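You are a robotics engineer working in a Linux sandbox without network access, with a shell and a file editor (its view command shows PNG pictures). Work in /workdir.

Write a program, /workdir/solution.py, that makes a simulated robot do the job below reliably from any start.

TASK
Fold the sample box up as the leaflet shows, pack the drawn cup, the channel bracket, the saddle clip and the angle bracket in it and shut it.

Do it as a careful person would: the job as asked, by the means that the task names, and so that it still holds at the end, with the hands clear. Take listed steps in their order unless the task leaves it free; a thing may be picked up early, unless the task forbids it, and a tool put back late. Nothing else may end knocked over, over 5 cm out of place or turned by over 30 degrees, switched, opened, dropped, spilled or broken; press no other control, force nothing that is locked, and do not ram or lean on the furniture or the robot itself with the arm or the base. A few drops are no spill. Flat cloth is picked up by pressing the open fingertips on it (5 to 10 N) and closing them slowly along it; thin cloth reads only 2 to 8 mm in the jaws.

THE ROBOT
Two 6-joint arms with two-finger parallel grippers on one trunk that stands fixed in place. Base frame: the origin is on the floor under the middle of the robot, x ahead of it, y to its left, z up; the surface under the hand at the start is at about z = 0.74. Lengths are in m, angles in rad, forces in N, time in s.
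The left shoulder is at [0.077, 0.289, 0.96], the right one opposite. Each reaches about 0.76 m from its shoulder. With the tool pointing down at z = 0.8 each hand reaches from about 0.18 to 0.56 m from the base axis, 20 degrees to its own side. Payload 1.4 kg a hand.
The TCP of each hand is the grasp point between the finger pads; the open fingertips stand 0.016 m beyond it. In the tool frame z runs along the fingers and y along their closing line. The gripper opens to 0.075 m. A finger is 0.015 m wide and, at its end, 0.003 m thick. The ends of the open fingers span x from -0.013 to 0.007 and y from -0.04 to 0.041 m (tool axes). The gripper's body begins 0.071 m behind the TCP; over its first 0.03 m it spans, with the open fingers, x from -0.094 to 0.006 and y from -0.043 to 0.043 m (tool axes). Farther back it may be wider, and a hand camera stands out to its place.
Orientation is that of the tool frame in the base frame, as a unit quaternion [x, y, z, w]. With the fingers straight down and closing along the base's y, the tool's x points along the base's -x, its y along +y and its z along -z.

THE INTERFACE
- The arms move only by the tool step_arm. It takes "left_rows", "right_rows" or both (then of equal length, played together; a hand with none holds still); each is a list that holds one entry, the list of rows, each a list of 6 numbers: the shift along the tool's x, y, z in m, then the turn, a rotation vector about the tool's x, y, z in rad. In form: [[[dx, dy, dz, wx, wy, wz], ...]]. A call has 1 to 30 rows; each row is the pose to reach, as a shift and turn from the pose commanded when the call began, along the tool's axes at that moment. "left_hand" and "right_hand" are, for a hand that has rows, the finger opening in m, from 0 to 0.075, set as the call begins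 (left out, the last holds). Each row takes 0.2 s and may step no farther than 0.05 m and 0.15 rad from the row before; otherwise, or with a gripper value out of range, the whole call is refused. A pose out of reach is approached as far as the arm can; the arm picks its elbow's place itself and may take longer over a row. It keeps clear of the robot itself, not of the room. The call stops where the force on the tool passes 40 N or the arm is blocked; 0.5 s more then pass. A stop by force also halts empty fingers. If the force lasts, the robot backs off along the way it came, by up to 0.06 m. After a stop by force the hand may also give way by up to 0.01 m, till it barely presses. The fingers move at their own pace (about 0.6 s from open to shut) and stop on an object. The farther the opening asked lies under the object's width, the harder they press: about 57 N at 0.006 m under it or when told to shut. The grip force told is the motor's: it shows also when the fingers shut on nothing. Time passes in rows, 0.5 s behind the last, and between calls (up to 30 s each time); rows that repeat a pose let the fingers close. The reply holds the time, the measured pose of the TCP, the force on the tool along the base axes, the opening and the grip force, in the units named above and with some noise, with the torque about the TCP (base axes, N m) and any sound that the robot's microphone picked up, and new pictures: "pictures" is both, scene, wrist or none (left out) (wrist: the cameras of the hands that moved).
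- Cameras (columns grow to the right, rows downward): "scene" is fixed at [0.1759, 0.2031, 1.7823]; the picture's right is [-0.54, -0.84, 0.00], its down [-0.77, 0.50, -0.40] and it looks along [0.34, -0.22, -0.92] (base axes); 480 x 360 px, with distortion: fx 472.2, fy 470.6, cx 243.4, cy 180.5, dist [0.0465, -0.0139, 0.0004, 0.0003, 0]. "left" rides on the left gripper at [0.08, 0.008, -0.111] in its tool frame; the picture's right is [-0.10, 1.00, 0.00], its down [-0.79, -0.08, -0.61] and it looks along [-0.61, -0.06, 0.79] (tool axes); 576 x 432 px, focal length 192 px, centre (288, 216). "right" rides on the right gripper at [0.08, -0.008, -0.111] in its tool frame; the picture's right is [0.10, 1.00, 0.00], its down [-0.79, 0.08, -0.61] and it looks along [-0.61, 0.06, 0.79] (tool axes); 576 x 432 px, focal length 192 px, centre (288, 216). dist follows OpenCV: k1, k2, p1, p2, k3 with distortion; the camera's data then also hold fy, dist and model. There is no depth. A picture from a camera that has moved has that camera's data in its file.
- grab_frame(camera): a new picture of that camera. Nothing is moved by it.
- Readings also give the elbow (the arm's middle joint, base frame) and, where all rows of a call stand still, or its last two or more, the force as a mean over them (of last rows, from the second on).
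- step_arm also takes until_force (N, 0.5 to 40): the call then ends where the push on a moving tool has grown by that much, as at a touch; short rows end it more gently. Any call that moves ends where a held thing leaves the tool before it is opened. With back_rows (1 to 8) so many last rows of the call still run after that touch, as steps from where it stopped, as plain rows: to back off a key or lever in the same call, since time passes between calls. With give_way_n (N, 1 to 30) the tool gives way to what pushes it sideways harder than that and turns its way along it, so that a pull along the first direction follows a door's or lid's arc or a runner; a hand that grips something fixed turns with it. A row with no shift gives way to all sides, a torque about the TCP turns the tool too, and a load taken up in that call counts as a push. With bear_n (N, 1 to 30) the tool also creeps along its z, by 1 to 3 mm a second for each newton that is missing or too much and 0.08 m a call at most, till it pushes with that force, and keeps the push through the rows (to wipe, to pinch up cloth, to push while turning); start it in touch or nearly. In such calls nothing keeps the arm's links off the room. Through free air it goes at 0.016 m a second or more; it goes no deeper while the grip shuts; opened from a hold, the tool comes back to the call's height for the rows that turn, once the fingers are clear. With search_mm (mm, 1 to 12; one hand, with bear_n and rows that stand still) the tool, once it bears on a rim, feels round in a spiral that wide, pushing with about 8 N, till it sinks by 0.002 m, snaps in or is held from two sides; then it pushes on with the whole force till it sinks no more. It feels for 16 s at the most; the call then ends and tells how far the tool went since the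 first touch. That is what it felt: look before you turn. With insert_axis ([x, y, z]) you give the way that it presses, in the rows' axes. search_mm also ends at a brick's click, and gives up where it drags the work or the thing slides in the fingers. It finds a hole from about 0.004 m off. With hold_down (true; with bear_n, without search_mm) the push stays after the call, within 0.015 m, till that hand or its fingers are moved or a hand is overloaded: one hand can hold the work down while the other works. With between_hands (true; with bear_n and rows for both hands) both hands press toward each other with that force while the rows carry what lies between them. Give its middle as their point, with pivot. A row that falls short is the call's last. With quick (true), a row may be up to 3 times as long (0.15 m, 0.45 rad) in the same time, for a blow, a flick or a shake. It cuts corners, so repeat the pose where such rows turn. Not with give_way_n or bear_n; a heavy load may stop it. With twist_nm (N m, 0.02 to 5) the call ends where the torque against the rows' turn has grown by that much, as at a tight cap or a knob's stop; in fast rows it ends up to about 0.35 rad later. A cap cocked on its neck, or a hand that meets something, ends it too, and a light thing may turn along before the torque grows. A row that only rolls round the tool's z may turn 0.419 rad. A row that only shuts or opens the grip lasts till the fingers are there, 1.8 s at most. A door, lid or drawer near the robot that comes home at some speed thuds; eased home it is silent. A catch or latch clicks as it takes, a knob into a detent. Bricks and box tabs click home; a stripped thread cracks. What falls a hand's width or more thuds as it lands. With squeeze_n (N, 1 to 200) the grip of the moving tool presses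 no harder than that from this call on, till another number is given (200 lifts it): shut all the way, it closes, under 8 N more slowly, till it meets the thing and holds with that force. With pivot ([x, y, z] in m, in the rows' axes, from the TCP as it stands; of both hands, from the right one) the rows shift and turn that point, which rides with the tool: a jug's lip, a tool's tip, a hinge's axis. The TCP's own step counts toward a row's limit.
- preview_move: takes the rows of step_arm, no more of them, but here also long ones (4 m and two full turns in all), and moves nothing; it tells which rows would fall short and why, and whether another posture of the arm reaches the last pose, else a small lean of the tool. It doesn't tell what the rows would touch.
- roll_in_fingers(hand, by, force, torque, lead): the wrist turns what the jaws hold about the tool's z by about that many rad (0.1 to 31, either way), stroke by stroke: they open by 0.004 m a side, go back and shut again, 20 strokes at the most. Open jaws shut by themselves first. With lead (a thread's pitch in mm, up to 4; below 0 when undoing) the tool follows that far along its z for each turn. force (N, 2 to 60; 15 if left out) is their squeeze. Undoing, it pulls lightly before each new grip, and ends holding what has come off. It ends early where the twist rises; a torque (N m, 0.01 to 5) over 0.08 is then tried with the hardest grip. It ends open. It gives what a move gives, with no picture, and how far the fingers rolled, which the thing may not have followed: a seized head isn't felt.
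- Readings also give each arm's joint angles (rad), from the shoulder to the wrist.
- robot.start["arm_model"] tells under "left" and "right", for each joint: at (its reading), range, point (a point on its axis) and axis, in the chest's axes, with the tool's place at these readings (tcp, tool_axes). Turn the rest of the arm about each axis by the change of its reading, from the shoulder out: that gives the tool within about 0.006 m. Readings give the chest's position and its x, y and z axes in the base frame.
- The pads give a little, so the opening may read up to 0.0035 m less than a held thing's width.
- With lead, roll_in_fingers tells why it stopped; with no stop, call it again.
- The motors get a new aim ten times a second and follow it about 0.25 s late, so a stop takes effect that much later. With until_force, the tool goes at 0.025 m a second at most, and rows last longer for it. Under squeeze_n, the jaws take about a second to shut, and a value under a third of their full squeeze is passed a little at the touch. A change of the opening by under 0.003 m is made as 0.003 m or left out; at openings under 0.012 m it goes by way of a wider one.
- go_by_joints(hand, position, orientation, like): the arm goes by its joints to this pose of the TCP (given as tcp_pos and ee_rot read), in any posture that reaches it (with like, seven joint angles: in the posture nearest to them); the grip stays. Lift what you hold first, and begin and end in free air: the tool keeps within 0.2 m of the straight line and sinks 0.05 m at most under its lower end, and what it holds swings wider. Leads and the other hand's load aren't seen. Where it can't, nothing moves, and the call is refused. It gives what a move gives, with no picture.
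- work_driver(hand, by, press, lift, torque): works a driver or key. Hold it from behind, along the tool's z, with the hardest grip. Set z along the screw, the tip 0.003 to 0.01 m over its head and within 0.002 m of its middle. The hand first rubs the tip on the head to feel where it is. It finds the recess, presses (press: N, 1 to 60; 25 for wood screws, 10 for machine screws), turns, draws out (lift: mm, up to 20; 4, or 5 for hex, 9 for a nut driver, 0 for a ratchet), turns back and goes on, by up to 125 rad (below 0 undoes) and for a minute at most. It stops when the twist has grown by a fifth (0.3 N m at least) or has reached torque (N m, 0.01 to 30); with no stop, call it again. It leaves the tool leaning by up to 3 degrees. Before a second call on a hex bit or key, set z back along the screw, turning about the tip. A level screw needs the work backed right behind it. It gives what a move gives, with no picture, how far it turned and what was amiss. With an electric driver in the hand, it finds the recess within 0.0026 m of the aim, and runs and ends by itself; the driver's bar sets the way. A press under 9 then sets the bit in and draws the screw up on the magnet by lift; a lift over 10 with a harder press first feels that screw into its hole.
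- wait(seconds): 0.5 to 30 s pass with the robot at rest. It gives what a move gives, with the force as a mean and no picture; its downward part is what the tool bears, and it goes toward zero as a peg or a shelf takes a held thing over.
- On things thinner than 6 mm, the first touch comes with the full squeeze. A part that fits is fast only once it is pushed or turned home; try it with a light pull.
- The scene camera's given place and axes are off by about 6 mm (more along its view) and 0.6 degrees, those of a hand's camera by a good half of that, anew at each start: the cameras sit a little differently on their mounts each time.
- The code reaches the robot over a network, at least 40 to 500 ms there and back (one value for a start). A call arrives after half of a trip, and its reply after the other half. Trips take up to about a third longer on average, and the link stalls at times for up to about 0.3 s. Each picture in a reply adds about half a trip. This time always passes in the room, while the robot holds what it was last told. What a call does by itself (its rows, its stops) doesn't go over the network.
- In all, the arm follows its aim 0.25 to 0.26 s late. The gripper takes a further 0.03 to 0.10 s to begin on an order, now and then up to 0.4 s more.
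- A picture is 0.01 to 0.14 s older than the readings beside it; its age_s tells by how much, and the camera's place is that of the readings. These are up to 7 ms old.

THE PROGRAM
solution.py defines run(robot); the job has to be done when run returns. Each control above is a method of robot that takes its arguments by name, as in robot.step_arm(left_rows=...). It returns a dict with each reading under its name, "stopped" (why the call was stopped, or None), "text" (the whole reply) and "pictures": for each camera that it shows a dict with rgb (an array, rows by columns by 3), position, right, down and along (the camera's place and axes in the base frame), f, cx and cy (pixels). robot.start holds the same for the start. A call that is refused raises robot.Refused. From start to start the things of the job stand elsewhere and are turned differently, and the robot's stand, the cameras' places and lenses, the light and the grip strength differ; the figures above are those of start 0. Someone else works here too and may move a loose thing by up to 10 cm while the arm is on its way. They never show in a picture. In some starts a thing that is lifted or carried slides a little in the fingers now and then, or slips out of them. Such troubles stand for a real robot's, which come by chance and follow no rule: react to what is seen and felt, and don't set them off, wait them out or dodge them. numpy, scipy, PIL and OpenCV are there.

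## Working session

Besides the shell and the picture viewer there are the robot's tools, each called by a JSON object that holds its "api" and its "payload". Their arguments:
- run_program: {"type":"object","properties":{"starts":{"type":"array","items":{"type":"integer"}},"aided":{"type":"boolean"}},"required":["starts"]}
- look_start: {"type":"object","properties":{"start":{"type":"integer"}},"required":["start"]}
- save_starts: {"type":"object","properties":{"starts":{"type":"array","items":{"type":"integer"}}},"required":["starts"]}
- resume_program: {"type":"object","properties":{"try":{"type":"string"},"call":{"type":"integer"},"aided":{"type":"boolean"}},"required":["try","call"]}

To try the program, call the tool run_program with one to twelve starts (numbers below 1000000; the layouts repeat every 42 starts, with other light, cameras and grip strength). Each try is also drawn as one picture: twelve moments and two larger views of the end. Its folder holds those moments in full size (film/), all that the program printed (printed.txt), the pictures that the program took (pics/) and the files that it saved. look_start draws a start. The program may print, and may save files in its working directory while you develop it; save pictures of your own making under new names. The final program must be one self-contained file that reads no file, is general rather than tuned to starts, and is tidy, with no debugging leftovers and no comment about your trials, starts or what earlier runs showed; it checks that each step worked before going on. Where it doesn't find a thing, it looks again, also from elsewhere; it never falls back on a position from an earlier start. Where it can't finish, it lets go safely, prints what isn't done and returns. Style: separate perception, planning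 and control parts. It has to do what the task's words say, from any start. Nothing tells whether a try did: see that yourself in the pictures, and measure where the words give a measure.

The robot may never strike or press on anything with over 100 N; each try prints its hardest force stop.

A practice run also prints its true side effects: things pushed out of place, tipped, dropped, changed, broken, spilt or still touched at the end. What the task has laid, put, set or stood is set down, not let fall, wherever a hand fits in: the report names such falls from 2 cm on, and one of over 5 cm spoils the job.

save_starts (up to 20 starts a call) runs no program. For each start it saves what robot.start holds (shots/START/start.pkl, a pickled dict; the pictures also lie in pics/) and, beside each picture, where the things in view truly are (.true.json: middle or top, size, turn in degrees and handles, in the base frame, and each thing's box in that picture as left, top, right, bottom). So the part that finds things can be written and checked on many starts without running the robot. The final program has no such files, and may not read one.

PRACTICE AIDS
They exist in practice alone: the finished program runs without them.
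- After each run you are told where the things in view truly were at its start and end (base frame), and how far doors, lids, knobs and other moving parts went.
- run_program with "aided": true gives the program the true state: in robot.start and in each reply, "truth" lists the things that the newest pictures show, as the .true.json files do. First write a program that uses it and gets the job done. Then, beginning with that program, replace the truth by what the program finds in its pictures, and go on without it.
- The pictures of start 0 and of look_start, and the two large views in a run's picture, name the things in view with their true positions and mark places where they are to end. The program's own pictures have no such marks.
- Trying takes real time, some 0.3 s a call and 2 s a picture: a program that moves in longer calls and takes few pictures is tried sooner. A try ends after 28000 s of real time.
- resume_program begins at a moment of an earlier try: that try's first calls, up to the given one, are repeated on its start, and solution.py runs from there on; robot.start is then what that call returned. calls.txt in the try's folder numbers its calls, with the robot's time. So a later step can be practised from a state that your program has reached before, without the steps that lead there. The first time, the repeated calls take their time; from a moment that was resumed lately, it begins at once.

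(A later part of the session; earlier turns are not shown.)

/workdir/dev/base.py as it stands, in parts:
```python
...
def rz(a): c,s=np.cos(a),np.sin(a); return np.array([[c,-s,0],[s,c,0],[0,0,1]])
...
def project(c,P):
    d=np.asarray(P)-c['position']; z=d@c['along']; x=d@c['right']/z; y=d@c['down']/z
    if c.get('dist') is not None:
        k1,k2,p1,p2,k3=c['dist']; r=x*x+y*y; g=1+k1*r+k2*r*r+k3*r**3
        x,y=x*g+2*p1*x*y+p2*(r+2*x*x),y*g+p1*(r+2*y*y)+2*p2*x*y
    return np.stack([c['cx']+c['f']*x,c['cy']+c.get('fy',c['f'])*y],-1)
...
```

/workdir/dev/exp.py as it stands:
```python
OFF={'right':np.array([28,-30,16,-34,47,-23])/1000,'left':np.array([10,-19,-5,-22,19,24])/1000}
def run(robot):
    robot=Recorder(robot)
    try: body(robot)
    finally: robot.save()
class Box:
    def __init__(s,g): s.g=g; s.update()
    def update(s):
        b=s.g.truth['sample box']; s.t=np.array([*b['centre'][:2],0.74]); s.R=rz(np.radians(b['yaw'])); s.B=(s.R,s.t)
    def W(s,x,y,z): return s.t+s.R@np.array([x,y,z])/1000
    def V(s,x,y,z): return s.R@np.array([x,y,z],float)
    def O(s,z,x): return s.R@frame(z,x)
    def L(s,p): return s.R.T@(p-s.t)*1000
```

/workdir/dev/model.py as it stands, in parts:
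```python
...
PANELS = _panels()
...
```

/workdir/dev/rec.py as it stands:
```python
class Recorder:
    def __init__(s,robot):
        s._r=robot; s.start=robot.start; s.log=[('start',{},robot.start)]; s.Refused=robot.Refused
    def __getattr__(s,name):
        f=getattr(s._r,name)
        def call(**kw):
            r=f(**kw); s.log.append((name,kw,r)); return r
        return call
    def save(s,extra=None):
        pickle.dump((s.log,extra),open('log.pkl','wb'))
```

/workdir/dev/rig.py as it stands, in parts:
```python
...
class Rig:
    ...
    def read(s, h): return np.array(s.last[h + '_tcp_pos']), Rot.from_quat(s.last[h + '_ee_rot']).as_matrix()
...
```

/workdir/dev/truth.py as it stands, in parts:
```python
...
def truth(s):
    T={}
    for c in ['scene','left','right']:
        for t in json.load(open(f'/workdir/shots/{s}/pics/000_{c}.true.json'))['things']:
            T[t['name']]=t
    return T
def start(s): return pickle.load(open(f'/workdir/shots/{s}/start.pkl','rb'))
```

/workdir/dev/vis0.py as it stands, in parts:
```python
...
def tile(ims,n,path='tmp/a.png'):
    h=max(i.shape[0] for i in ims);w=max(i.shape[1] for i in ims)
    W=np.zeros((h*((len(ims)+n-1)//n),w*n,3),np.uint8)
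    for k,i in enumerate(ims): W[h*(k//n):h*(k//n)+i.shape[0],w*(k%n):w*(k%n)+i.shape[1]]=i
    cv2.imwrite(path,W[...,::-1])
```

```bash
cd /workdir; ls; ls dev runs tmp; wc -l dev/*.py; cat mk.sh; cat dev/base.py
```

```text
dev
mk.sh
pics
runs
shots
solution.py
start0
tmp
dev:
base.py
body.py
dry.py
e1.py
e2.py
exp.py
model.py
rec.py
rig.py
sheet.py
truth.py
vis0.py

runs:
004_start0
005_start0
006_start21
007_start40
008_start40
009_start40
009_start9
010_start40
011_start40
012_start40
013_start40
014_start40
015_start40

tmp:
a.png
b.png
cal.pkl
cal.py
cal2.py
fr.py
k.py
lay.py
log.pkl
rect.py
rect0.npy
rect3.npy
rect4.npy
   68 dev/base.py
   26 dev/body.py
   23 dev/dry.py
   27 dev/e1.py
   20 dev/e2.py
   13 dev/exp.py
   75 dev/model.py
   10 dev/rec.py
   88 dev/rig.py
   16 dev/sheet.py
    8 dev/truth.py
   42 dev/vis0.py
  416 total
cd /workdir; cat dev/base.py dev/rec.py dev/body.py dev/rig.py dev/exp.py dev/$1.py > solution.py; python3 dev/dry.py ${2:-40}
import numpy as np, cv2, time, pickle
from scipy.spatial.transform import Rotation as Rot
np.set_printoptions(precision=4,suppress=True,linewidth=170)
def unit(v):
    v=np.asarray(v,float); return v/np.linalg.norm(v)
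def rv(v): return Rot.from_rotvec(v).as_matrix()
def logr(R): return Rot.from_matrix(R).as_rotvec()
def frame(z,x):
    z=unit(z); x=np.asarray(x,float); x=unit(x-z*(x@z)); return np.column_stack([x,np.cross(z,x),z])
VERB=False
DOWN=frame([0,0,-1],[-1,0,0])
class Rig:
    def __init__(s,robot):
        s.r=robot; s.last=robot.start; s.cmd={h:s.pose(h) for h in ('left','right')}
    def pose(s,h): return np.array(s.last[h+'_tcp_pos']),Rot.from_quat(s.last[h+'_ee_rot']).as_matrix()
    def rows(s,h,p,R,n):
        p0,R0=s.cmd[h]; d=R0.T@(p-p0); w=logr(R0.T@R)
        return [[*(d*(i+1)/n),*(w*(i+1)/n)] for i in range(n)]
    def go(s,goals,speed=0.04,hands={},hold=1,**kw):
        n=1
        for h,(p,R) in goals.items():
            p0,R0=s.cmd[h]
            n=max(n,int(np.ceil(np.linalg.norm(p-p0)/speed)),int(np.ceil(np.linalg.norm(logr(R0.T@R))/0.14)))
        a={}
        for h,(p,R) in goals.items():
            r=s.rows(h,np.array(p,float),R,n); r+= [r[-1]]*hold
            a[h+'_rows']=[[[float(x) for x in q] for q in r]]
            if h in hands: a[h+'_hand']=hands[h]
        s.last=s.r.step_arm(**a,**kw)
        for h,(p,R) in goals.items():
            s.cmd[h]=(np.array(p,float),R)
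            pm,Rm=s.pose(h)
            if VERB: print(h,"t",s.last['clock'],'err',(pm-p)*1000,np.degrees(logr(Rm@R.T)),'F',s.last[h+'_ft_force'],s.last['stopped'])
        return s.last
LO=np.array([-2.583,-1.536,0.035,-1.536,0.035,-2.059]);HI=np.array([3.019,2.059,3.054,1.536,3.107,2.059])
SIDE={'left':1,'right':-1}
def rz(a): c,s=np.cos(a),np.sin(a); return np.array([[c,-s,0],[s,c,0],[0,0,1]])
def ry(a): c,s=np.cos(a),np.sin(a); return np.array([[c,0,s],[0,1,0],[-s,0,c]])
def rx(a): c,s=np.cos(a),np.sin(a); return np.array([[1,0,0],[0,c,-s],[0,s,c]])
L1=0.264;L2=np.hypot(0.245,0.06);A2=np.arctan2(0.06,0.245)
def fk(h,q):
    s=SIDE[h]; R=rz(-s*q[0]); p=np.array([0.06,0.3*s,0.96])+R@[0.02,0,0]; pts=[p]
    R=R@ry(q[1]); p=p+R@[0,0,L1]; pts.append(p)
    R=R@ry(q[2]-np.pi/2); p=p+R@[0.245,0,0.06]; pts.append(p)
    R=R@ry(q[3]-np.pi/2); p=p+R@[0,0,-0.074]; pts.append(p)
    R=R@rx(s*(q[4]-np.pi/2))@rz(s*q[5])@DOWN
    return p+R@[0.044,0,0.1663],R,pts
def ik(h,p,R):
    s=SIDE[h]; W=p-R@[0.044,0,0.1663]-[0.06,0.3*s,0.96]
    yaw=np.arctan2(W[1],W[0]); M=rz(-yaw)@R@DOWN.T
    b=np.arcsin(np.clip(-M[1,2],-1,1)); pitch=np.arctan2(M[0,2],M[2,2]); roll=np.arctan2(M[1,0],M[1,1])
    r=np.hypot(W[0],W[1])-0.02+0.074*np.sin(pitch); z=W[2]+0.074*np.cos(pitch)
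    d=np.hypot(r,z); reach=L1+L2-d
    c=np.clip((d*d-L1*L1-L2*L2)/(2*L1*L2),-1,1); e=np.arccos(c)
    q1=np.arctan2(r,z)-np.arctan2(L2*np.sin(e),L1+L2*c); q2=e+A2
    q=np.array([-s*yaw,q1,q2,pitch+np.pi-q1-q2,s*b+np.pi/2,s*roll])
    return q,reach,min((q-LO).min(),(HI-q).min())
def project(c,P):
    d=np.asarray(P)-c['position']; z=d@c['along']; x=d@c['right']/z; y=d@c['down']/z
    if c.get('dist') is not None:
        k1,k2,p1,p2,k3=c['dist']; r=x*x+y*y; g=1+k1*r+k2*r*r+k3*r**3
        x,y=x*g+2*p1*x*y+p2*(r+2*x*x),y*g+p1*(r+2*y*y)+2*p2*x*y
    return np.stack([c['cx']+c['f']*x,c['cy']+c.get('fy',c['f'])*y],-1)
def jac(h,q,point=np.zeros(3)):
    p,R,_=fk(h,q); J=np.zeros((6,6))
    for j in range(6):
        p2,R2,_=fk(h,q+1e-5*np.eye(6)[j]); J[:3,j]=(p2+R2@point-p-R@point)/1e-5; J[3:,j]=logr(R2@R.T)/1e-5
    return J
```

```bash
cd /workdir; cat dev/rig.py dev/exp.py dev/e2.py dev/body.py dev/rec.py
```

```text
DRY = False
LAG = np.array([0.004, 0.013, 0.010, 0.009, 0.008, 0.007])
FLEX = np.array([0.0, 0.0016, 0.003, 0.004, 0.0, 0.0])
KP = np.array([80.0, 80, 80, 10, 10, 10])
TIP = np.array([0.0, 0.0, 0.016])
def weight_torque(h, q):
    def energy(q):
        p, R, j = fk(h, q)
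        return 9.81 * (0.735 * j[0][2] + 1.225 * j[1][2] + 0.725 * j[2][2] + 0.635 * j[3][2] + 0.7 * (p + R @ [-0.04, 0, -0.09])[2])
    u = energy(q)
    return np.array([0, *[(u - energy(q + 1e-4 * e)) / 1e-4 for e in np.eye(6)[1:4]], 0, 0])
class Rig:
    def __init__(s, robot, offsets):
        s.r = robot; s.last = robot.start; s.off = offsets
        s.cmd = {h: s.read(h) for h in SIDE}; s.goal = {h: (*s.tip(h), np.zeros(3)) for h in SIDE}
        s.dir = {h: np.zeros(6) for h in SIDE}; s.qgoal = {h: s.joints(h) for h in SIDE}; s.trim = {h: np.zeros(6) for h in SIDE}
        s.truth = {}; s.gap = {h: s.last[h + '_finger_gap'] for h in SIDE}; s.note(s.last)
    def read(s, h): return np.array(s.last[h + '_tcp_pos']), Rot.from_quat(s.last[h + '_ee_rot']).as_matrix()
    def joints(s, h): return np.delete(s.last[h + '_joint angles'], 2)
    def error(s, h, q): return s.off[h] + FLEX * weight_torque(h, q)
    def tip(s, h):
        q = s.joints(h); p, R, _ = fk(h, q + s.error(h, q))
        return p + s.read(h)[0] - fk(h, q)[0] + R @ TIP, R
    def want(s, h, p, R):
        q, reach, margin = ik(h, p - R @ TIP, R)
        if reach < 0.002 or margin < 0.0: print('!! reach', h, p, round(reach, 3), round(margin, 2), q)
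        return q - s.error(h, q)
    def path(s, h, way, step, turn):
        p0, R0, F0 = s.goal[h]; out = []
        for p, R, *F in way:
            p = np.asarray(p, float); w = logr(R0.T @ R); F = np.asarray(F[0], float) if F else np.zeros(3)
            n = max(1, int(np.ceil(max(np.linalg.norm(p - p0) / step, np.linalg.norm(w) / turn, np.linalg.norm(F - F0) / 3) - 1e-6)))
            out += [(p0 + (p - p0) * k / n, R0 @ rv(w * k / n), F0 + (F - F0) * k / n) for k in range(1, n + 1)]
            p0, R0, F0 = p, R, F
        return out
    def move(s, ways, step=0.035, turn=0.11, gaps={}, hold=0, **kw):
        paths = {h: s.path(h, w, step, turn) for h, w in ways.items()}
        n = max(map(len, paths.values())) + hold
        cmds = {}; qs = {h: [s.qgoal[h]] * n for h in SIDE}
        for h, P in paths.items():
            cmds[h] = []; qs[h] = []
            for p, R, F in P + [P[-1]] * (n - len(P)):
                q = s.want(h, p, R)
                s.dir[h] = np.clip(s.dir[h] + (q - s.qgoal[h]) / 0.003, -1, 1); s.qgoal[h] = q; qs[h].append(q)
                cmds[h].append(fk(h, q + LAG * s.dir[h] + s.trim[h] + (jac(h, q, TIP)[:3].T @ F / KP if F.any() else 0))[:2])
            s.goal[h] = P[-1]
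        s.gap.update(gaps)
        BB = [[arm_balls(h, qs[h][i], s.gap[h]) for h in SIDE] for i in range(n)]
        d = [balls_apart(*b) for b in BB]; sh = min(shelf_gap(x[6:]) for b in BB for x in b)
        if min(d) < 0.03 or sh < 0.02: DRY and print('!! near', np.argmin(d), n, round(min(d), 3), 'shelf', round(sh, 3))
        pics = kw.pop('pictures', None)
        for i in range(0, n, 30):
            a = dict(kw)
            for h, C in cmds.items():
                p0, R0 = s.cmd[h]
                a[h + '_rows'] = [[[float(v) for v in (*(R0.T @ (p - p0)), *logr(R0.T @ R))] for p, R in C[i:i + 30]]]
                s.cmd[h] = C[i:i + 30][-1]
                if h in gaps and i == 0: a[h + '_hand'] = gaps[h]
            if pics and i + 30 >= n: a['pictures'] = pics
            s.last = s.r.step_arm(**a); s.note(s.last)
            if s.last['stopped']:
                print('STOP', s.last['stopped'])
                for h in cmds: s.cmd[h] = s.read(h); s.goal[h] = (*s.tip(h), np.zeros(3)); s.qgoal[h] = s.joints(h)
                if 'near' in s.last['stopped'] or 'reach' in s.last['stopped']: raise SystemError('stopped')
                break
        return s.last
    def settle(s, h, tol=0.0012, tries=3):
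        for _ in range(tries):
            if np.linalg.norm(s.tip(h)[0] - s.goal[h][0]) < tol: break
            e = s.qgoal[h] - s.joints(h); big = abs(e) > 0.0012
            flip = big & (e * s.dir[h] < 0)
            s.trim[h] = s.trim[h] + np.where(big & ~flip & (abs(s.dir[h]) > 0.9), e, 0)
            s.dir[h] = np.where(big, np.sign(e), s.dir[h])
            s.move({h: [s.goal[h]]})
        s.trim[h] = s.trim[h] * 0.5
    def note(s, r):
        s.seen = {}
        for l in r['text'].split('\n'):
            if (':' not in l and l != 'taken') or 'reach' in l or 'sound' in l or 'hear' in l: print('   >', l[:150])
        for t in r.get('truth', []) or []:
            s.truth[t['name']] = t; s.seen[t['name']] = t
    def show(s, h, label='', box=None):
        p, R = s.tip(h); d = (p - s.goal[h][0]) * 1000
        if box is not None: d = box[0].T @ d; p = box[0].T @ (p - box[1])
        short = {k[11:].replace('left ', 'L').replace('right ', 'R').replace(' ', ''): round(t['now']) for k, t in s.seen.items() if 'now' in t and abs(t['now']) > 0.6}
        b = s.seen.get('sample box')
        bs = (*b['centre'], b['yaw'], b['tilt']) if b else ''
        print(label, h[0], f"t{s.last['clock']:.0f}", 'tip', (p * 1000).round(1), 'err', d.round(1), 'F', s.last[h + '_ft_force'], short or '', bs if bs != getattr(s, 'bs', None) else ''); s.bs = bs
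OFF={'right':np.array([28,-30,16,-34,47,-23])/1000,'left':np.array([10,-19,-5,-22,19,24])/1000}
def run(robot):
    robot=Recorder(robot)
    try: body(robot)
    finally: robot.save()
class Box:
    def __init__(s,g): s.g=g; s.update()
    def update(s):
        b=s.g.truth['sample box']; s.t=np.array([*b['centre'][:2],0.74]); s.R=rz(np.radians(b['yaw'])); s.B=(s.R,s.t)
    def W(s,x,y,z): return s.t+s.R@np.array([x,y,z])/1000
    def V(s,x,y,z): return s.R@np.array([x,y,z],float)
    def O(s,z,x): return s.R@frame(z,x)
    def L(s,p): return s.R.T@(p-s.t)*1000
def body(robot):
    g=Rig(robot,OFF); b=Box(g); W,V,O=b.W,b.V,b.O
    RL=O([0.2,-0.9,-1],[-1,0,0])
    a=np.radians(8); RR=O([np.sin(a),0.25,-np.cos(a)],[0,-1,0]); RR=O([np.sin(a),0.,-np.cos(a)],[0,-1,0]); gap=0.02
    o=RR@[0,gap/2,0]; o=o if o[2]>0 else -o
    P=lambda x,z: W(x,-60,z)+o
    BB=(b.R,b.t+o)
    g.move({'right':[(W(-100,-200,120),RR)]},gaps={'right':gap})
    g.move({'left':[(W(-10,60,30),RL)]},gaps={'left':0.0})
    g.move({'left':[(W(-10,60,2),RL),(W(-10,60,2),RL,[0,0,-20])]},step=0.008,hold=1)
    def arc(th,r): t=np.radians(th); return P(-86.6-r*np.cos(t),z0+r*np.sin(t))
    def F(th,n,f): t=np.radians(th); return V(n*np.cos(t)+f*np.sin(t),0,-n*np.sin(t)+f*np.cos(t))
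    g.move({'right':[(P(-146,20),RR)]})
    g.move({'right':[(P(-146,2),RR),(P(-146,2),RR,[0,0,-3])]},step=0.008,hold=1)
    z0=b.L(g.tip('right')[0]-o)[2]
    g.move({'right':[(P(-136,z0),RR,[0,0,-1]),(P(-136,z0),RR,V(7,0,-1))]},step=0.004,hold=1,pictures='wrist');g.show('right',f'push',BB)
    for th in [5,10,15,20,25]:
        g.move({'right':[(arc(th,50),RR,F(th,7,1))]},step=0.003,hold=1,pictures='wrist');g.show('right',f'th{th}',BB)
    g.move({'right':[(arc(25,50),RR),(arc(20,60),RR)]},step=0.003,hold=1,pictures='wrist');g.show('right',f'off',BB)
    g.move({'right':[(arc(2,60),RR),(arc(2,42),RR)]},step=0.005,hold=1,pictures='wrist');g.show('right',f'in',BB)
def _line(a, b, n, r): return [(*p, r) for p in np.linspace(a, b, n)]
def hand_balls(gap):
    """Spheres (x, y, z, radius) that cover the gripper and its camera, in the tool frame with the fingertips as origin."""
    B = _line((-0.044, 0, -0.182), (-0.044, 0, -0.11), 4, 0.032)
    B += _line((-0.005, 0, -0.138), (0.065, 0, -0.135), 5, 0.01) + [(0.09, 0, -0.133, 0.024)]
    B += [(x, y, -0.09, 0.018) for x in (-0.08, -0.056, -0.032, -0.008) for y in (-0.03, 0, 0.03)]
    for s in (-1, 1):
        y = lambda d: s * (gap / 2 + d)
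        B += [(-0.002, y(0.0015), -0.002, 0.0025), (0.003, y(0.0015), -0.002, 0.0025), (0.002, y(0.002), -0.01, 0.004), (-0.007, y(0.002), -0.01, 0.004),
              (0.0, y(0.003), -0.02, 0.006), (-0.013, y(0.003), -0.02, 0.006), (-0.002, y(0.006), -0.035, 0.008), (-0.015, y(0.006), -0.035, 0.008), (-0.026, y(0.004), -0.035, 0.007),
              (-0.004, y(0.009), -0.052, 0.011), (-0.023, y(0.009), -0.052, 0.011), (-0.042, y(0.007), -0.052, 0.009),
              (-0.007, y(0.014), -0.071, 0.015), (-0.032, y(0.014), -0.071, 0.015), (-0.057, y(0.012), -0.071, 0.013), (-0.08, y(0.01), -0.076, 0.012)]
    return np.array(B)
def arm_balls(h, q, gap):
    """Spheres that cover a whole arm, in the base frame: forearm, wrist, then the hand."""
    p, R, (shoulder, elbow, wrist, cross) = fk(h, q)
    Rf = rz(-SIDE[h] * q[0]) @ ry(q[1] + q[2] - np.pi / 2); Rw = Rf @ ry(q[3] - np.pi / 2)
    B = _line(shoulder, elbow, 5, 0.045) + _line(elbow + Rf @ [0.02, 0, 0.06], wrist, 7, 0.04)
    B += _line(wrist + Rw @ [0, -0.012, 0], wrist + Rw @ [0, 0.012, 0], 2, 0.04) + _line(wrist + Rw @ [0.045, 0, -0.03], cross + Rw @ [0.062, 0, 0], 3, 0.036)
    H = hand_balls(gap); H[:, :3] = p + (H[:, :3] + TIP) @ R.T
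    return np.vstack([B, H])
def balls_apart(A, B):
    return (np.linalg.norm(A[:, None, :3] - B[None, :, :3], axis=2) - A[:, None, 3] - B[None, :, 3]).min()
def shelf_gap(B):
    d = np.maximum(np.abs(B[:, :3] - [0.03, 0, 0.868]) - [0.13, 0.48, 0.025], 0)
    return (np.linalg.norm(d, axis=1) - B[:, 3]).min()
class Recorder:
    def __init__(s,robot):
        s._r=robot; s.start=robot.start; s.log=[('start',{},robot.start)]; s.Refused=robot.Refused
    def __getattr__(s,name):
        f=getattr(s._r,name)
        def call(**kw):
            r=f(**kw); s.log.append((name,kw,r)); return r
        return call
    def save(s,extra=None):
        pickle.dump((s.log,extra),open('log.pkl','wb'))
```

```bash
cd /workdir; cat dev/model.py dev/vis0.py dev/dry.py dev/sheet.py dev/truth.py
```

```text
TABLE = 0.74
HALF = 0.0015
def _mm(*pts): return np.array(pts, float) / 1000
def _panels():
    """name: (parent, pivot, axis, outline), all in the flat blank."""
    def wide(*half): return _mm(*half, *[(-x, y) for x, y in half[::-1]])
    P = {'base': (None, None, None, wide((86.6, -81.6), (86.6, 81.6))),
         'front': ('base', (0, -81.6), (-1, 0), wide((86.6, -132.6), (86.6, -81.6))),
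         'rim': ('front', (0, -132.6), (-1, 0), wide((83.4, -139.4), (83.4, -132.6))),
         'inner': ('rim', (0, -139.4), (-1, 0), wide((80.3, -186.0), (83.3, -139.4))),
         'back': ('base', (0, 81.6), (1, 0), wide((86.6, 81.6), (86.6, 132.7))),
         'lid': ('back', (0, 132.7), (1, 0), wide((82.1, 132.7), (82.1, 285.7))),
         'flap': ('lid', (0, 285.7), (1, 0), wide((77, 285.7), (65, 328.5)))}
    for tag, s in (('L', -1), ('R', 1)):
        def half(*pts): return _mm(*[(s * x, y) for x, y in pts][::s])
        P['side' + tag] = ('base', (s * 86.6, 0), (0, -s), half((86.6, -78.2), (137.6, -78.2), (137.6, 78.2), (86.6, 78.2)))
        P['fear' + tag] = ('side' + tag, (0, -78.2), (-1, 0), half((89.6, -136.5), (125.5, -136.5), (135.5, -117), (135.5, -78.2), (89.6, -78.2)))
        P['bear' + tag] = ('side' + tag, (0, 78.2), (1, 0), half((89.6, 78.2), (135.5, 78.2), (135.5, 116), (125.5, 135.5), (89.6, 135.5)))
        P['wing' + tag] = ('lid', (s * 82.1, 0), (0, -s), half((82.1, 139.5), (90, 140.5), (100, 147), (110, 159), (125, 186), (125, 263), (82.1, 279.5)))
    return P
PANELS = _panels()
HINGES = [n for n in PANELS if n != 'base']
def panel_frames(angles):
    """Rotation and shift that take each panel from the flat blank to the folded box."""
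    F = {'base': (np.eye(3), np.zeros(3))}
    for n in HINGES:
        parent, pivot, axis, _ = PANELS[n]
        R0, t0 = F[parent]
        a = angles.get(n, 0.0)
        r = rx(a * axis[0]) if axis[0] else ry(a * axis[1])
        c = np.array([*pivot, 0]) / 1000
        F[n] = (R0 @ r, t0 + R0 @ (c - r @ c))
    return F
def _samples(step=0.004):
    pts, nrm, own = [], [], []
    for i, (n, (_, _, _, poly)) in enumerate(PANELS.items()):
        for a, b in zip(poly, np.roll(poly, -1, 0)):
            L = np.linalg.norm(b - a); k = max(1, int(L / step)); d = (b - a) / L
            for t in (np.arange(k) + 0.5) / k:
                p = a + (b - a) * t
                if n == 'inner' and p[1] < -0.185 and 0.031 < abs(p[0]) < 0.064: p = p - [0, 0.0033]
                pts.append([*p, 0]); nrm.append([d[1], -d[0], 0]); own.append(i)
    return np.array(pts), np.array(nrm), np.array(own)
EDGE_P, EDGE_N, EDGE_OWN = _samples()
def first_hit(F, eye, rays):
    """Depth (in ray lengths) and index of the nearest panel along each ray."""
    depth = np.full(len(rays), np.inf); which = np.full(len(rays), -1)
    for i, (n, (_, _, _, poly)) in enumerate(PANELS.items()):
        R, t = F[n]; e = R.T @ (eye - t); r = rays @ R
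        d = np.roll(poly, -1, 0) - poly; out = np.c_[d[:, 1], -d[:, 0], 0 * d[:, 0]]
        N = np.vstack([out, [[0, 0, 1], [0, 0, -1]]]); off = np.r_[(out[:, :2] * poly).sum(1), HALF, HALF]
        den = r @ N.T; s = (off - N @ e) / np.where(abs(den) < 1e-12, 1e-12, den)
        near = np.where(den < 0, s, -np.inf).max(1); far = np.where(den >= 0, s, np.inf).min(1)
        hit = (near < far) & (near > 0) & (near < depth)
        depth[hit] = near[hit]; which[hit] = i
    return depth, which
def outline_points(angles, eye):
    """Outline points of the panels that an eye (box frame) sees: flat place, owner, outward way, and whether card lies behind."""
    F = panel_frames(angles)
    Rs = np.array([F[n][0] for n in PANELS])[EDGE_OWN]; ts = np.array([F[n][1] for n in PANELS])[EDGE_OWN]
    view = np.einsum('nji,nj->ni', Rs, eye - ts) - EDGE_P
    rim_seen = (view * EDGE_N).sum(1) > 0
    flat = EDGE_P.copy(); flat[:, 2] = HALF * np.sign(view[:, 2]) * np.where(rim_seen, -1, 1)
    P = np.einsum('nij,nj->ni', Rs, flat) + ts
    along = np.cross([0, 0, 1], EDGE_N); out = np.cross(along, view); out /= np.linalg.norm(out, axis=1)[:, None]
    out *= np.sign(((flat - (EDGE_P - 0.01 * EDGE_N)) * out).sum(1))[:, None]
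    out = np.einsum('nij,nj->ni', Rs, out); along = np.einsum('nij,nj->ni', Rs, along)
    dist = np.linalg.norm(view, axis=1)
    d_in, w_in = first_hit(F, eye, P - 0.0006 * out - eye)
    d_out, w_out = first_hit(F, eye, P + 0.0015 * out - eye)
    d_far, w_far = first_hit(F, eye, P + 0.005 * out - eye)
    seen = (w_in == EDGE_OWN) & ((d_out - 1) * dist > 0.008)
    free = (w_out < 0) & (w_far < 0)
    keep = seen & (free | ((w_out >= 0) & (w_far >= 0)))
    return dict(flat=flat[keep], own=EDGE_OWN[keep], P=P[keep], out=out[keep], along=along[keep], free=free[keep], rim=rim_seen[keep])
from scipy.optimize import least_squares
def sample(img,uv):
    uv=np.asarray(uv,np.float32)-0.5
    return cv2.remap(img,uv[...,0],uv[...,1],cv2.INTER_LINEAR,borderMode=cv2.BORDER_CONSTANT,borderValue=(np.nan,)*4)
def moved(c,x):
    R=rv(x[3:6]);d=dict(c);d['position']=c['position']+x[:3]
    for k in ['right','down','along']: d[k]=R@c[k]
    return d
def pnp(c,Rb,tb,angles={},only=None,ranges=(30,20,12,8,5,3,3)):
    im=cv2.GaussianBlur(c['rgb'].astype(np.float32),(0,0),0.7)
    k=(im[...,0]-im[...,2])/(im[...,0]+im[...,2]+10)
    card=(k>0.08)&(im[...,0]>im[...,1]); al=np.median(im[...,2][card]/im[...,0][card])
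    tab=im[...,2]-al*im[...,0]
    x=np.zeros(6)
    for L in ranges:
        cc=moved(c,x); o=outline_points(angles,Rb.T@(cc['position']-tb)); m=o['free']
        if only is not None: m&=np.isin(o['own'],[list(PANELS).index(n) for n in only])
        P=o['P']@Rb.T+tb; m&=(P-cc['position'])@cc['along']>0.03; P=P[m]
        uv=project(cc,P); t=project(cc,P+0.001*o['along'][m]@Rb.T)-uv; n=np.c_[t[:,1],-t[:,0]]; n/=np.linalg.norm(n,axis=1)[:,None]
        n*=np.sign(((project(cc,P+0.001*o['out'][m]@Rb.T)-uv)*n).sum(1))[:,None]
        s=np.arange(-L-6,L+6.1,0.5); G=uv[:,None]+n[:,None]*s[None,:,None]
        T=sample(tab,G);K=sample(k,G)
        g=(T[:,14:-10]-T[:,10:-14]); ok=(K[:,2:-22]>0.06)&(K[:,18:-6]<-0.06)
        g=np.nan_to_num(g*ok); j=g.argmax(1); i=np.arange(len(j)); good=(g[i,j]>8)&(j>0)&(j<g.shape[1]-1)
        a,b,d=g[i,np.maximum(j-1,0)],g[i,j],g[i,np.minimum(j+1,g.shape[1]-1)]
        off=s[12:-12][j]+0.5*0.5*(a-d)/np.minimum(a-2*b+d,-1e-6)
        tgt=(uv+n*off[:,None])[good];P=P[good];n=n[good]
        f=lambda x: np.r_[((project(moved(c,x),P)-tgt)*n).sum(1),x[:3]/0.01*0.5,x[3:]/0.06*0.5]
        r=least_squares(f,x,loss='cauchy',f_scale=max(0.5,L/5),x_scale=[.01]*3+[.05]*3);x=r.x
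    res=f(x)[:-6]; J=r.jac; cov=np.linalg.inv(J.T@J)
    return moved(c,x),x,(len(res),(abs(res)<1).mean(),np.median(abs(res))),cov,(P,tgt,n,res)
def draw(c,Rb,tb,angles={},scale=2):
    im=cv2.resize(c['rgb'],None,fx=scale,fy=scale,interpolation=cv2.INTER_CUBIC)
    o=outline_points(angles,Rb.T@(c['position']-tb));P=o['P']@Rb.T+tb;m=(P-c['position'])@c['along']>0.02
    for (u,v),f in zip(project(c,P[m])*scale,o['free'][m]):
        if abs(u)<5000 and abs(v)<5000: cv2.circle(im,(int(u),int(v)),1,(255,0,0) if f else (0,255,0),-1)
    return im
def tile(ims,n,path='tmp/a.png'):
    h=max(i.shape[0] for i in ims);w=max(i.shape[1] for i in ims)
    W=np.zeros((h*((len(ims)+n-1)//n),w*n,3),np.uint8)
    for k,i in enumerate(ims): W[h*(k//n):h*(k//n)+i.shape[0],w*(k%n):w*(k%n)+i.shape[1]]=i
    cv2.imwrite(path,W[...,::-1])
"""Kinematic stand-in for the robot: checks reach and clearance of a script."""
import sys
exec(open('solution.py').read()); exec(open('dev/truth.py').read())
class Fake:
    class Refused(Exception): pass
    def __init__(s,n):
        s.start=start(n); s.start['truth']=list(truth(n).values()); s.r=dict(s.start); s.r['text']='a: b'
    def step_arm(s,**k):
        r=dict(s.r)
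        for h in SIDE:
            if h+'_rows' in k:
                p=np.array(r[h+'_tcp_pos']);R=Rot.from_quat(r[h+'_ee_rot']).as_matrix();rows=np.array(k[h+'_rows'][0]);d=rows[-1]
                prev=np.vstack([np.zeros(6),rows[:-1]])
                assert np.linalg.norm(rows[:,:3]-prev[:,:3],axis=1).max()<=0.05
                p=p+R@d[:3];R=R@rv(d[3:]);r[h+'_tcp_pos']=p;r[h+'_ee_rot']=Rot.from_matrix(R).as_quat();r[h+'_joint angles']=np.insert(ik(h,p,R)[0],2,0)
                if h+'_hand' in k: r[h+'_finger_gap']=k[h+'_hand']
        s.r=r;return r
    def wait(s,**k): return s.r
    def grab_frame(s,**k): return s.r
import os; os.chdir('tmp'); F=Fake(int(sys.argv[1])); os.chdir('..'); 
DRY=True
Rig.show=lambda s,h,label='',box=None: print(label,end=' ')
os.chdir('tmp'); run(F)
import sys,pickle,numpy as np,cv2,glob
"""sheet.py run cam [crop x0,y0,x1,y1|-] scale ncol idx..."""
run=glob.glob(f'/workdir/runs/{sys.argv[1]}*')[0]; cam=sys.argv[2]; crop=None if sys.argv[3]=='-' else [int(v) for v in sys.argv[3].split(',')]; sc=float(sys.argv[4]); n=int(sys.argv[5])
log,_=pickle.load(open(run+'/log.pkl','rb'))
P=[(i,c,r['pictures'][c]['rgb']) for i,(nm,k,r) in enumerate(log) for c in cam.split(',') if i and c in (r.get('pictures') or {})]
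print([(j,p[0]) for j,p in enumerate(P)] if len(P)<30 else len(P))
idx=[int(a) for a in sys.argv[6:]] or range(len(P)); ims=[]
for j in idx:
    i,c,im=P[j]
    if crop: im=im[crop[1]:crop[3],crop[0]:crop[2]]
    im=(255*(im/255)**0.8).astype('uint8')
    im=cv2.resize(im,None,fx=sc,fy=sc,interpolation=cv2.INTER_CUBIC if sc>1 else cv2.INTER_AREA); cv2.putText(im,f'{j}:{i}{c[0]}',(3,14),0,.5,(255,255,0)); ims.append(im)
h=max(i.shape[0] for i in ims);w=max(i.shape[1] for i in ims)
W=np.zeros((h*((len(ims)+n-1)//n),w*n,3),np.uint8)
for k,i in enumerate(ims): W[h*(k//n):h*(k//n)+i.shape[0],w*(k%n):w*(k%n)+i.shape[1]]=i
cv2.imwrite('/workdir/tmp/a.png',W[...,::-1])
import json,pickle,numpy as np
def truth(s):
    T={}
    for c in ['scene','left','right']:
        for t in json.load(open(f'/workdir/shots/{s}/pics/000_{c}.true.json'))['things']:
            T[t['name']]=t
    return T
def start(s): return pickle.load(open(f'/workdir/shots/{s}/start.pkl','rb'))
```

View /workdir/start0/pics/000_scene.png

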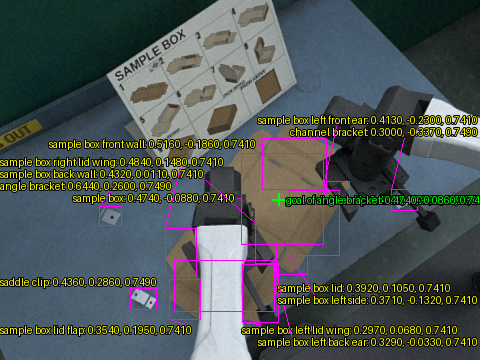

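```bash
cd /workdir; ls runs/015_start40 runs/015_start40/film runs/015_start40/pics | head -50; cat shots/40/pics/000_scene.true.json | head -c 3500; ls pics | head
```

```text
runs/015_start40:
calls.txt
film
film.png
log.pkl
pics
printed.txt
solution.py

runs/015_start40/film:
00_0s.png
01_0s.png
02_5s.png
03_5s.png
04_12s.png
05_12s.png
06_18s.png
07_18s.png
08_23s.png
09_23s.png
10_25s.png
11_25s.png

runs/015_start40/pics:
000_left.json
000_left.png
000_right.json
000_right.png
000_scene.json
000_scene.png
008_right.json
008_right.png
009_right.json
009_right.png
010_right.json
010_right.png
011_right.json
011_right.png
013_right.json
013_right.png
014_right.json
014_right.png
015_right.json
015_right.png
017_right.json
017_right.png
{"time_s": 0.0, "things": [{"name": "sample box", "centre": [0.407, -0.031, 0.741], "size": [0.173, 0.163, 0.003], "yaw": -6.0, "tilt": 0, "foot_top_z": [0.74, 0.743], "box": [231, 161, 271, 212]}, {"name": "drawn cup", "centre": [0.383, -0.358, 0.749], "size": [0.04, 0.04, 0.018], "yaw": 87.0, "tilt": 0, "foot_top_z": [0.74, 0.758]}, {"name": "sample box inside", "top": [0.407, -0.029, 0.743], "size": [0.146, 0.126], "yaw": -6.0}, {"name": "channel bracket", "centre": [0.32, -0.323, 0.749], "size": [0.03, 0.046, 0.018], "yaw": 113.0, "tilt": 0, "foot_top_z": [0.74, 0.758], "box": [314, 155, 331, 171]}, {"name": "saddle clip", "centre": [0.374, 0.359, 0.749], "size": [0.052, 0.024, 0.018], "yaw": -81.0, "tilt": 0, "foot_top_z": [0.74, 0.758], "box": [126, 261, 144, 279]}, {"name": "angle bracket", "centre": [0.492, 0.403, 0.749], "size": [0.036, 0.032, 0.018], "yaw": 139.0, "tilt": 0, "foot_top_z": [0.74, 0.758], "box": [97, 238, 110, 252]}, {"name": "sample box left front ear", "centre": [0.284, -0.126, 0.741], "handles": [[0.292, -0.149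, 0.741]], "moves": "turns", "axis": [-0.99, 0.11, 0.0], "pivot": [0.286, -0.096, 0.741], "now": -0.0, "shut_open": [90.0, 0.0], "box": [271, 194, 292, 215]}, {"name": "sample box front wall", "centre": [0.395, -0.137, 0.741], "moves": "turns", "axis": [-0.99, 0.11, 0.0], "pivot": [0.398, -0.112, 0.741], "now": -0.0, "shut_open": [90.0, 0.0], "box": [257, 165, 284, 201]}, {"name": "sample box left side", "centre": [0.295, -0.019, 0.741], "moves": "turns", "axis": [0.11, 0.99, 0.0], "pivot": [0.321, -0.021, 0.741], "now": 0.0, "shut_open": [90.0, 0.0], "box": [232, 202, 278, 238]}, {"name": "sample box wall top", "centre": [0.392, -0.166, 0.741], "moves": "turns", "axis": [-0.99, 0.11, 0.0], "pivot": [0.393, -0.162, 0.741], "now": -0.0, "shut_open": [90.0, 0.0], "box": [273, 176, 285, 193]}, {"name": "sample box inner wall", "centre": [0.389, -0.194, 0.741], "handles": [[0.388, -0.211, 0.741]], "moves": "turns", "axis": [-0.99, 0.11, 0.0], "pivot": [0.392, -0.169, 0.741], "now": -0.0, "shut_open": [90.0, 0.0], "box": [275, 170, 298, 192]}, {"name": "sample box left back ear", "centre": [0.307, 0.087, 0.741], "handles": [[0.319, 0.108, 0.741]], "moves": "turns", "axis": [0.99, -0.11, 0.0], "pivot": [0.303, 0.059, 0.741], "now": 0.0, "shut_open": [90.0, 0.0], "box": [218, 234, 231, 245]}, {"name": "sample box left lid wing", "centre": [0.328, 0.191, 0.741], "handles": [[0.314, 0.205, 0.741]], "moves": "turns", "axis": [0.11, 0.99, 0.0], "pivot": [0.347, 0.186, 0.741], "now": 0.0, "shut_open": [90.0, 0.0], "box": [169, 245, 186, 265]}, {"name": "sample box right front ear", "centre": [0.507, -0.149, 0.741], "handles": [[0.5, -0.171, 0.741]], "moves": "turns", "axis": [-0.99, 0.11, 0.0], "pivot": [0.511, -0.12, 0.741], "now": -0.0, "shut_open": [90.0, 0.0], "box": [237, 145,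 250, 154]}, {"name": "sample box back wall", "centre": [0.418, 0.076, 0.741], "moves": "turns", "axis": [0.99, -0.11, 0.0], "pivot": [0.415, 0.051, 0.741], "now": -0.0, "shut_open": [90.0, 0.0]}, {"name": "sample box right side", "centre": [0.518, -0.042, 0.741], "moves": "turns", "axis": [-0.11, -0.99, 0.0], "pivot": [0.493, -0.04, 0.741], "now": 0.0, "shut_open": [90.0, 0.0], "box": [195, 146, 241, 177]}]}
```

```bash
cd /workdir; cat > tmp/mos.py <<'E'
exec(open('dev/base.py').read());exec(open('dev/truth.py').read());exec(open('dev/model.py').read());exec(open('dev/vis0.py').read())
import sys
ims=[]
for s in range(42):
    S=start(s);T=truth(s);res=0.005
    xs=np.arange(0.8,0.05,-res);ys=np.arange(0.6,-0.6,-res)
    P=np.stack([*np.meshgrid(xs,ys,indexing='ij'),np.full((len(xs),len(ys)),0.74)],-1)
    c=S['pictures']['scene'];uv=project(c,P).astype(np.float32)
    im=cv2.remap(c['rgb'],uv[...,0],uv[...,1],cv2.INTER_LINEAR)
    im=(255*(im/255)**0.7).astype('uint8')
    b=T['sample box'];R=rz(np.radians(b['yaw']))
    for n,(_,_,_,poly) in PANELS.items():
        W=np.c_[poly,0*poly[:,0]]@R.T+b['centre']
        cv2.polylines(im,[np.c_[(0.6-W[:,1])/res,(0.8-W[:,0])/res].round().astype(np.int32)],True,(255,255,0),1)
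    cv2.line(im,(0,int(0.55/res)),(10,int(0.55/res)),(255,0,0));cv2.putText(im,str(s),(3,14),0,.5,(255,255,0))
    ims.append(im)
tile(ims,6)
E
python3 tmp/mos.py
```

```text
(no output)
```

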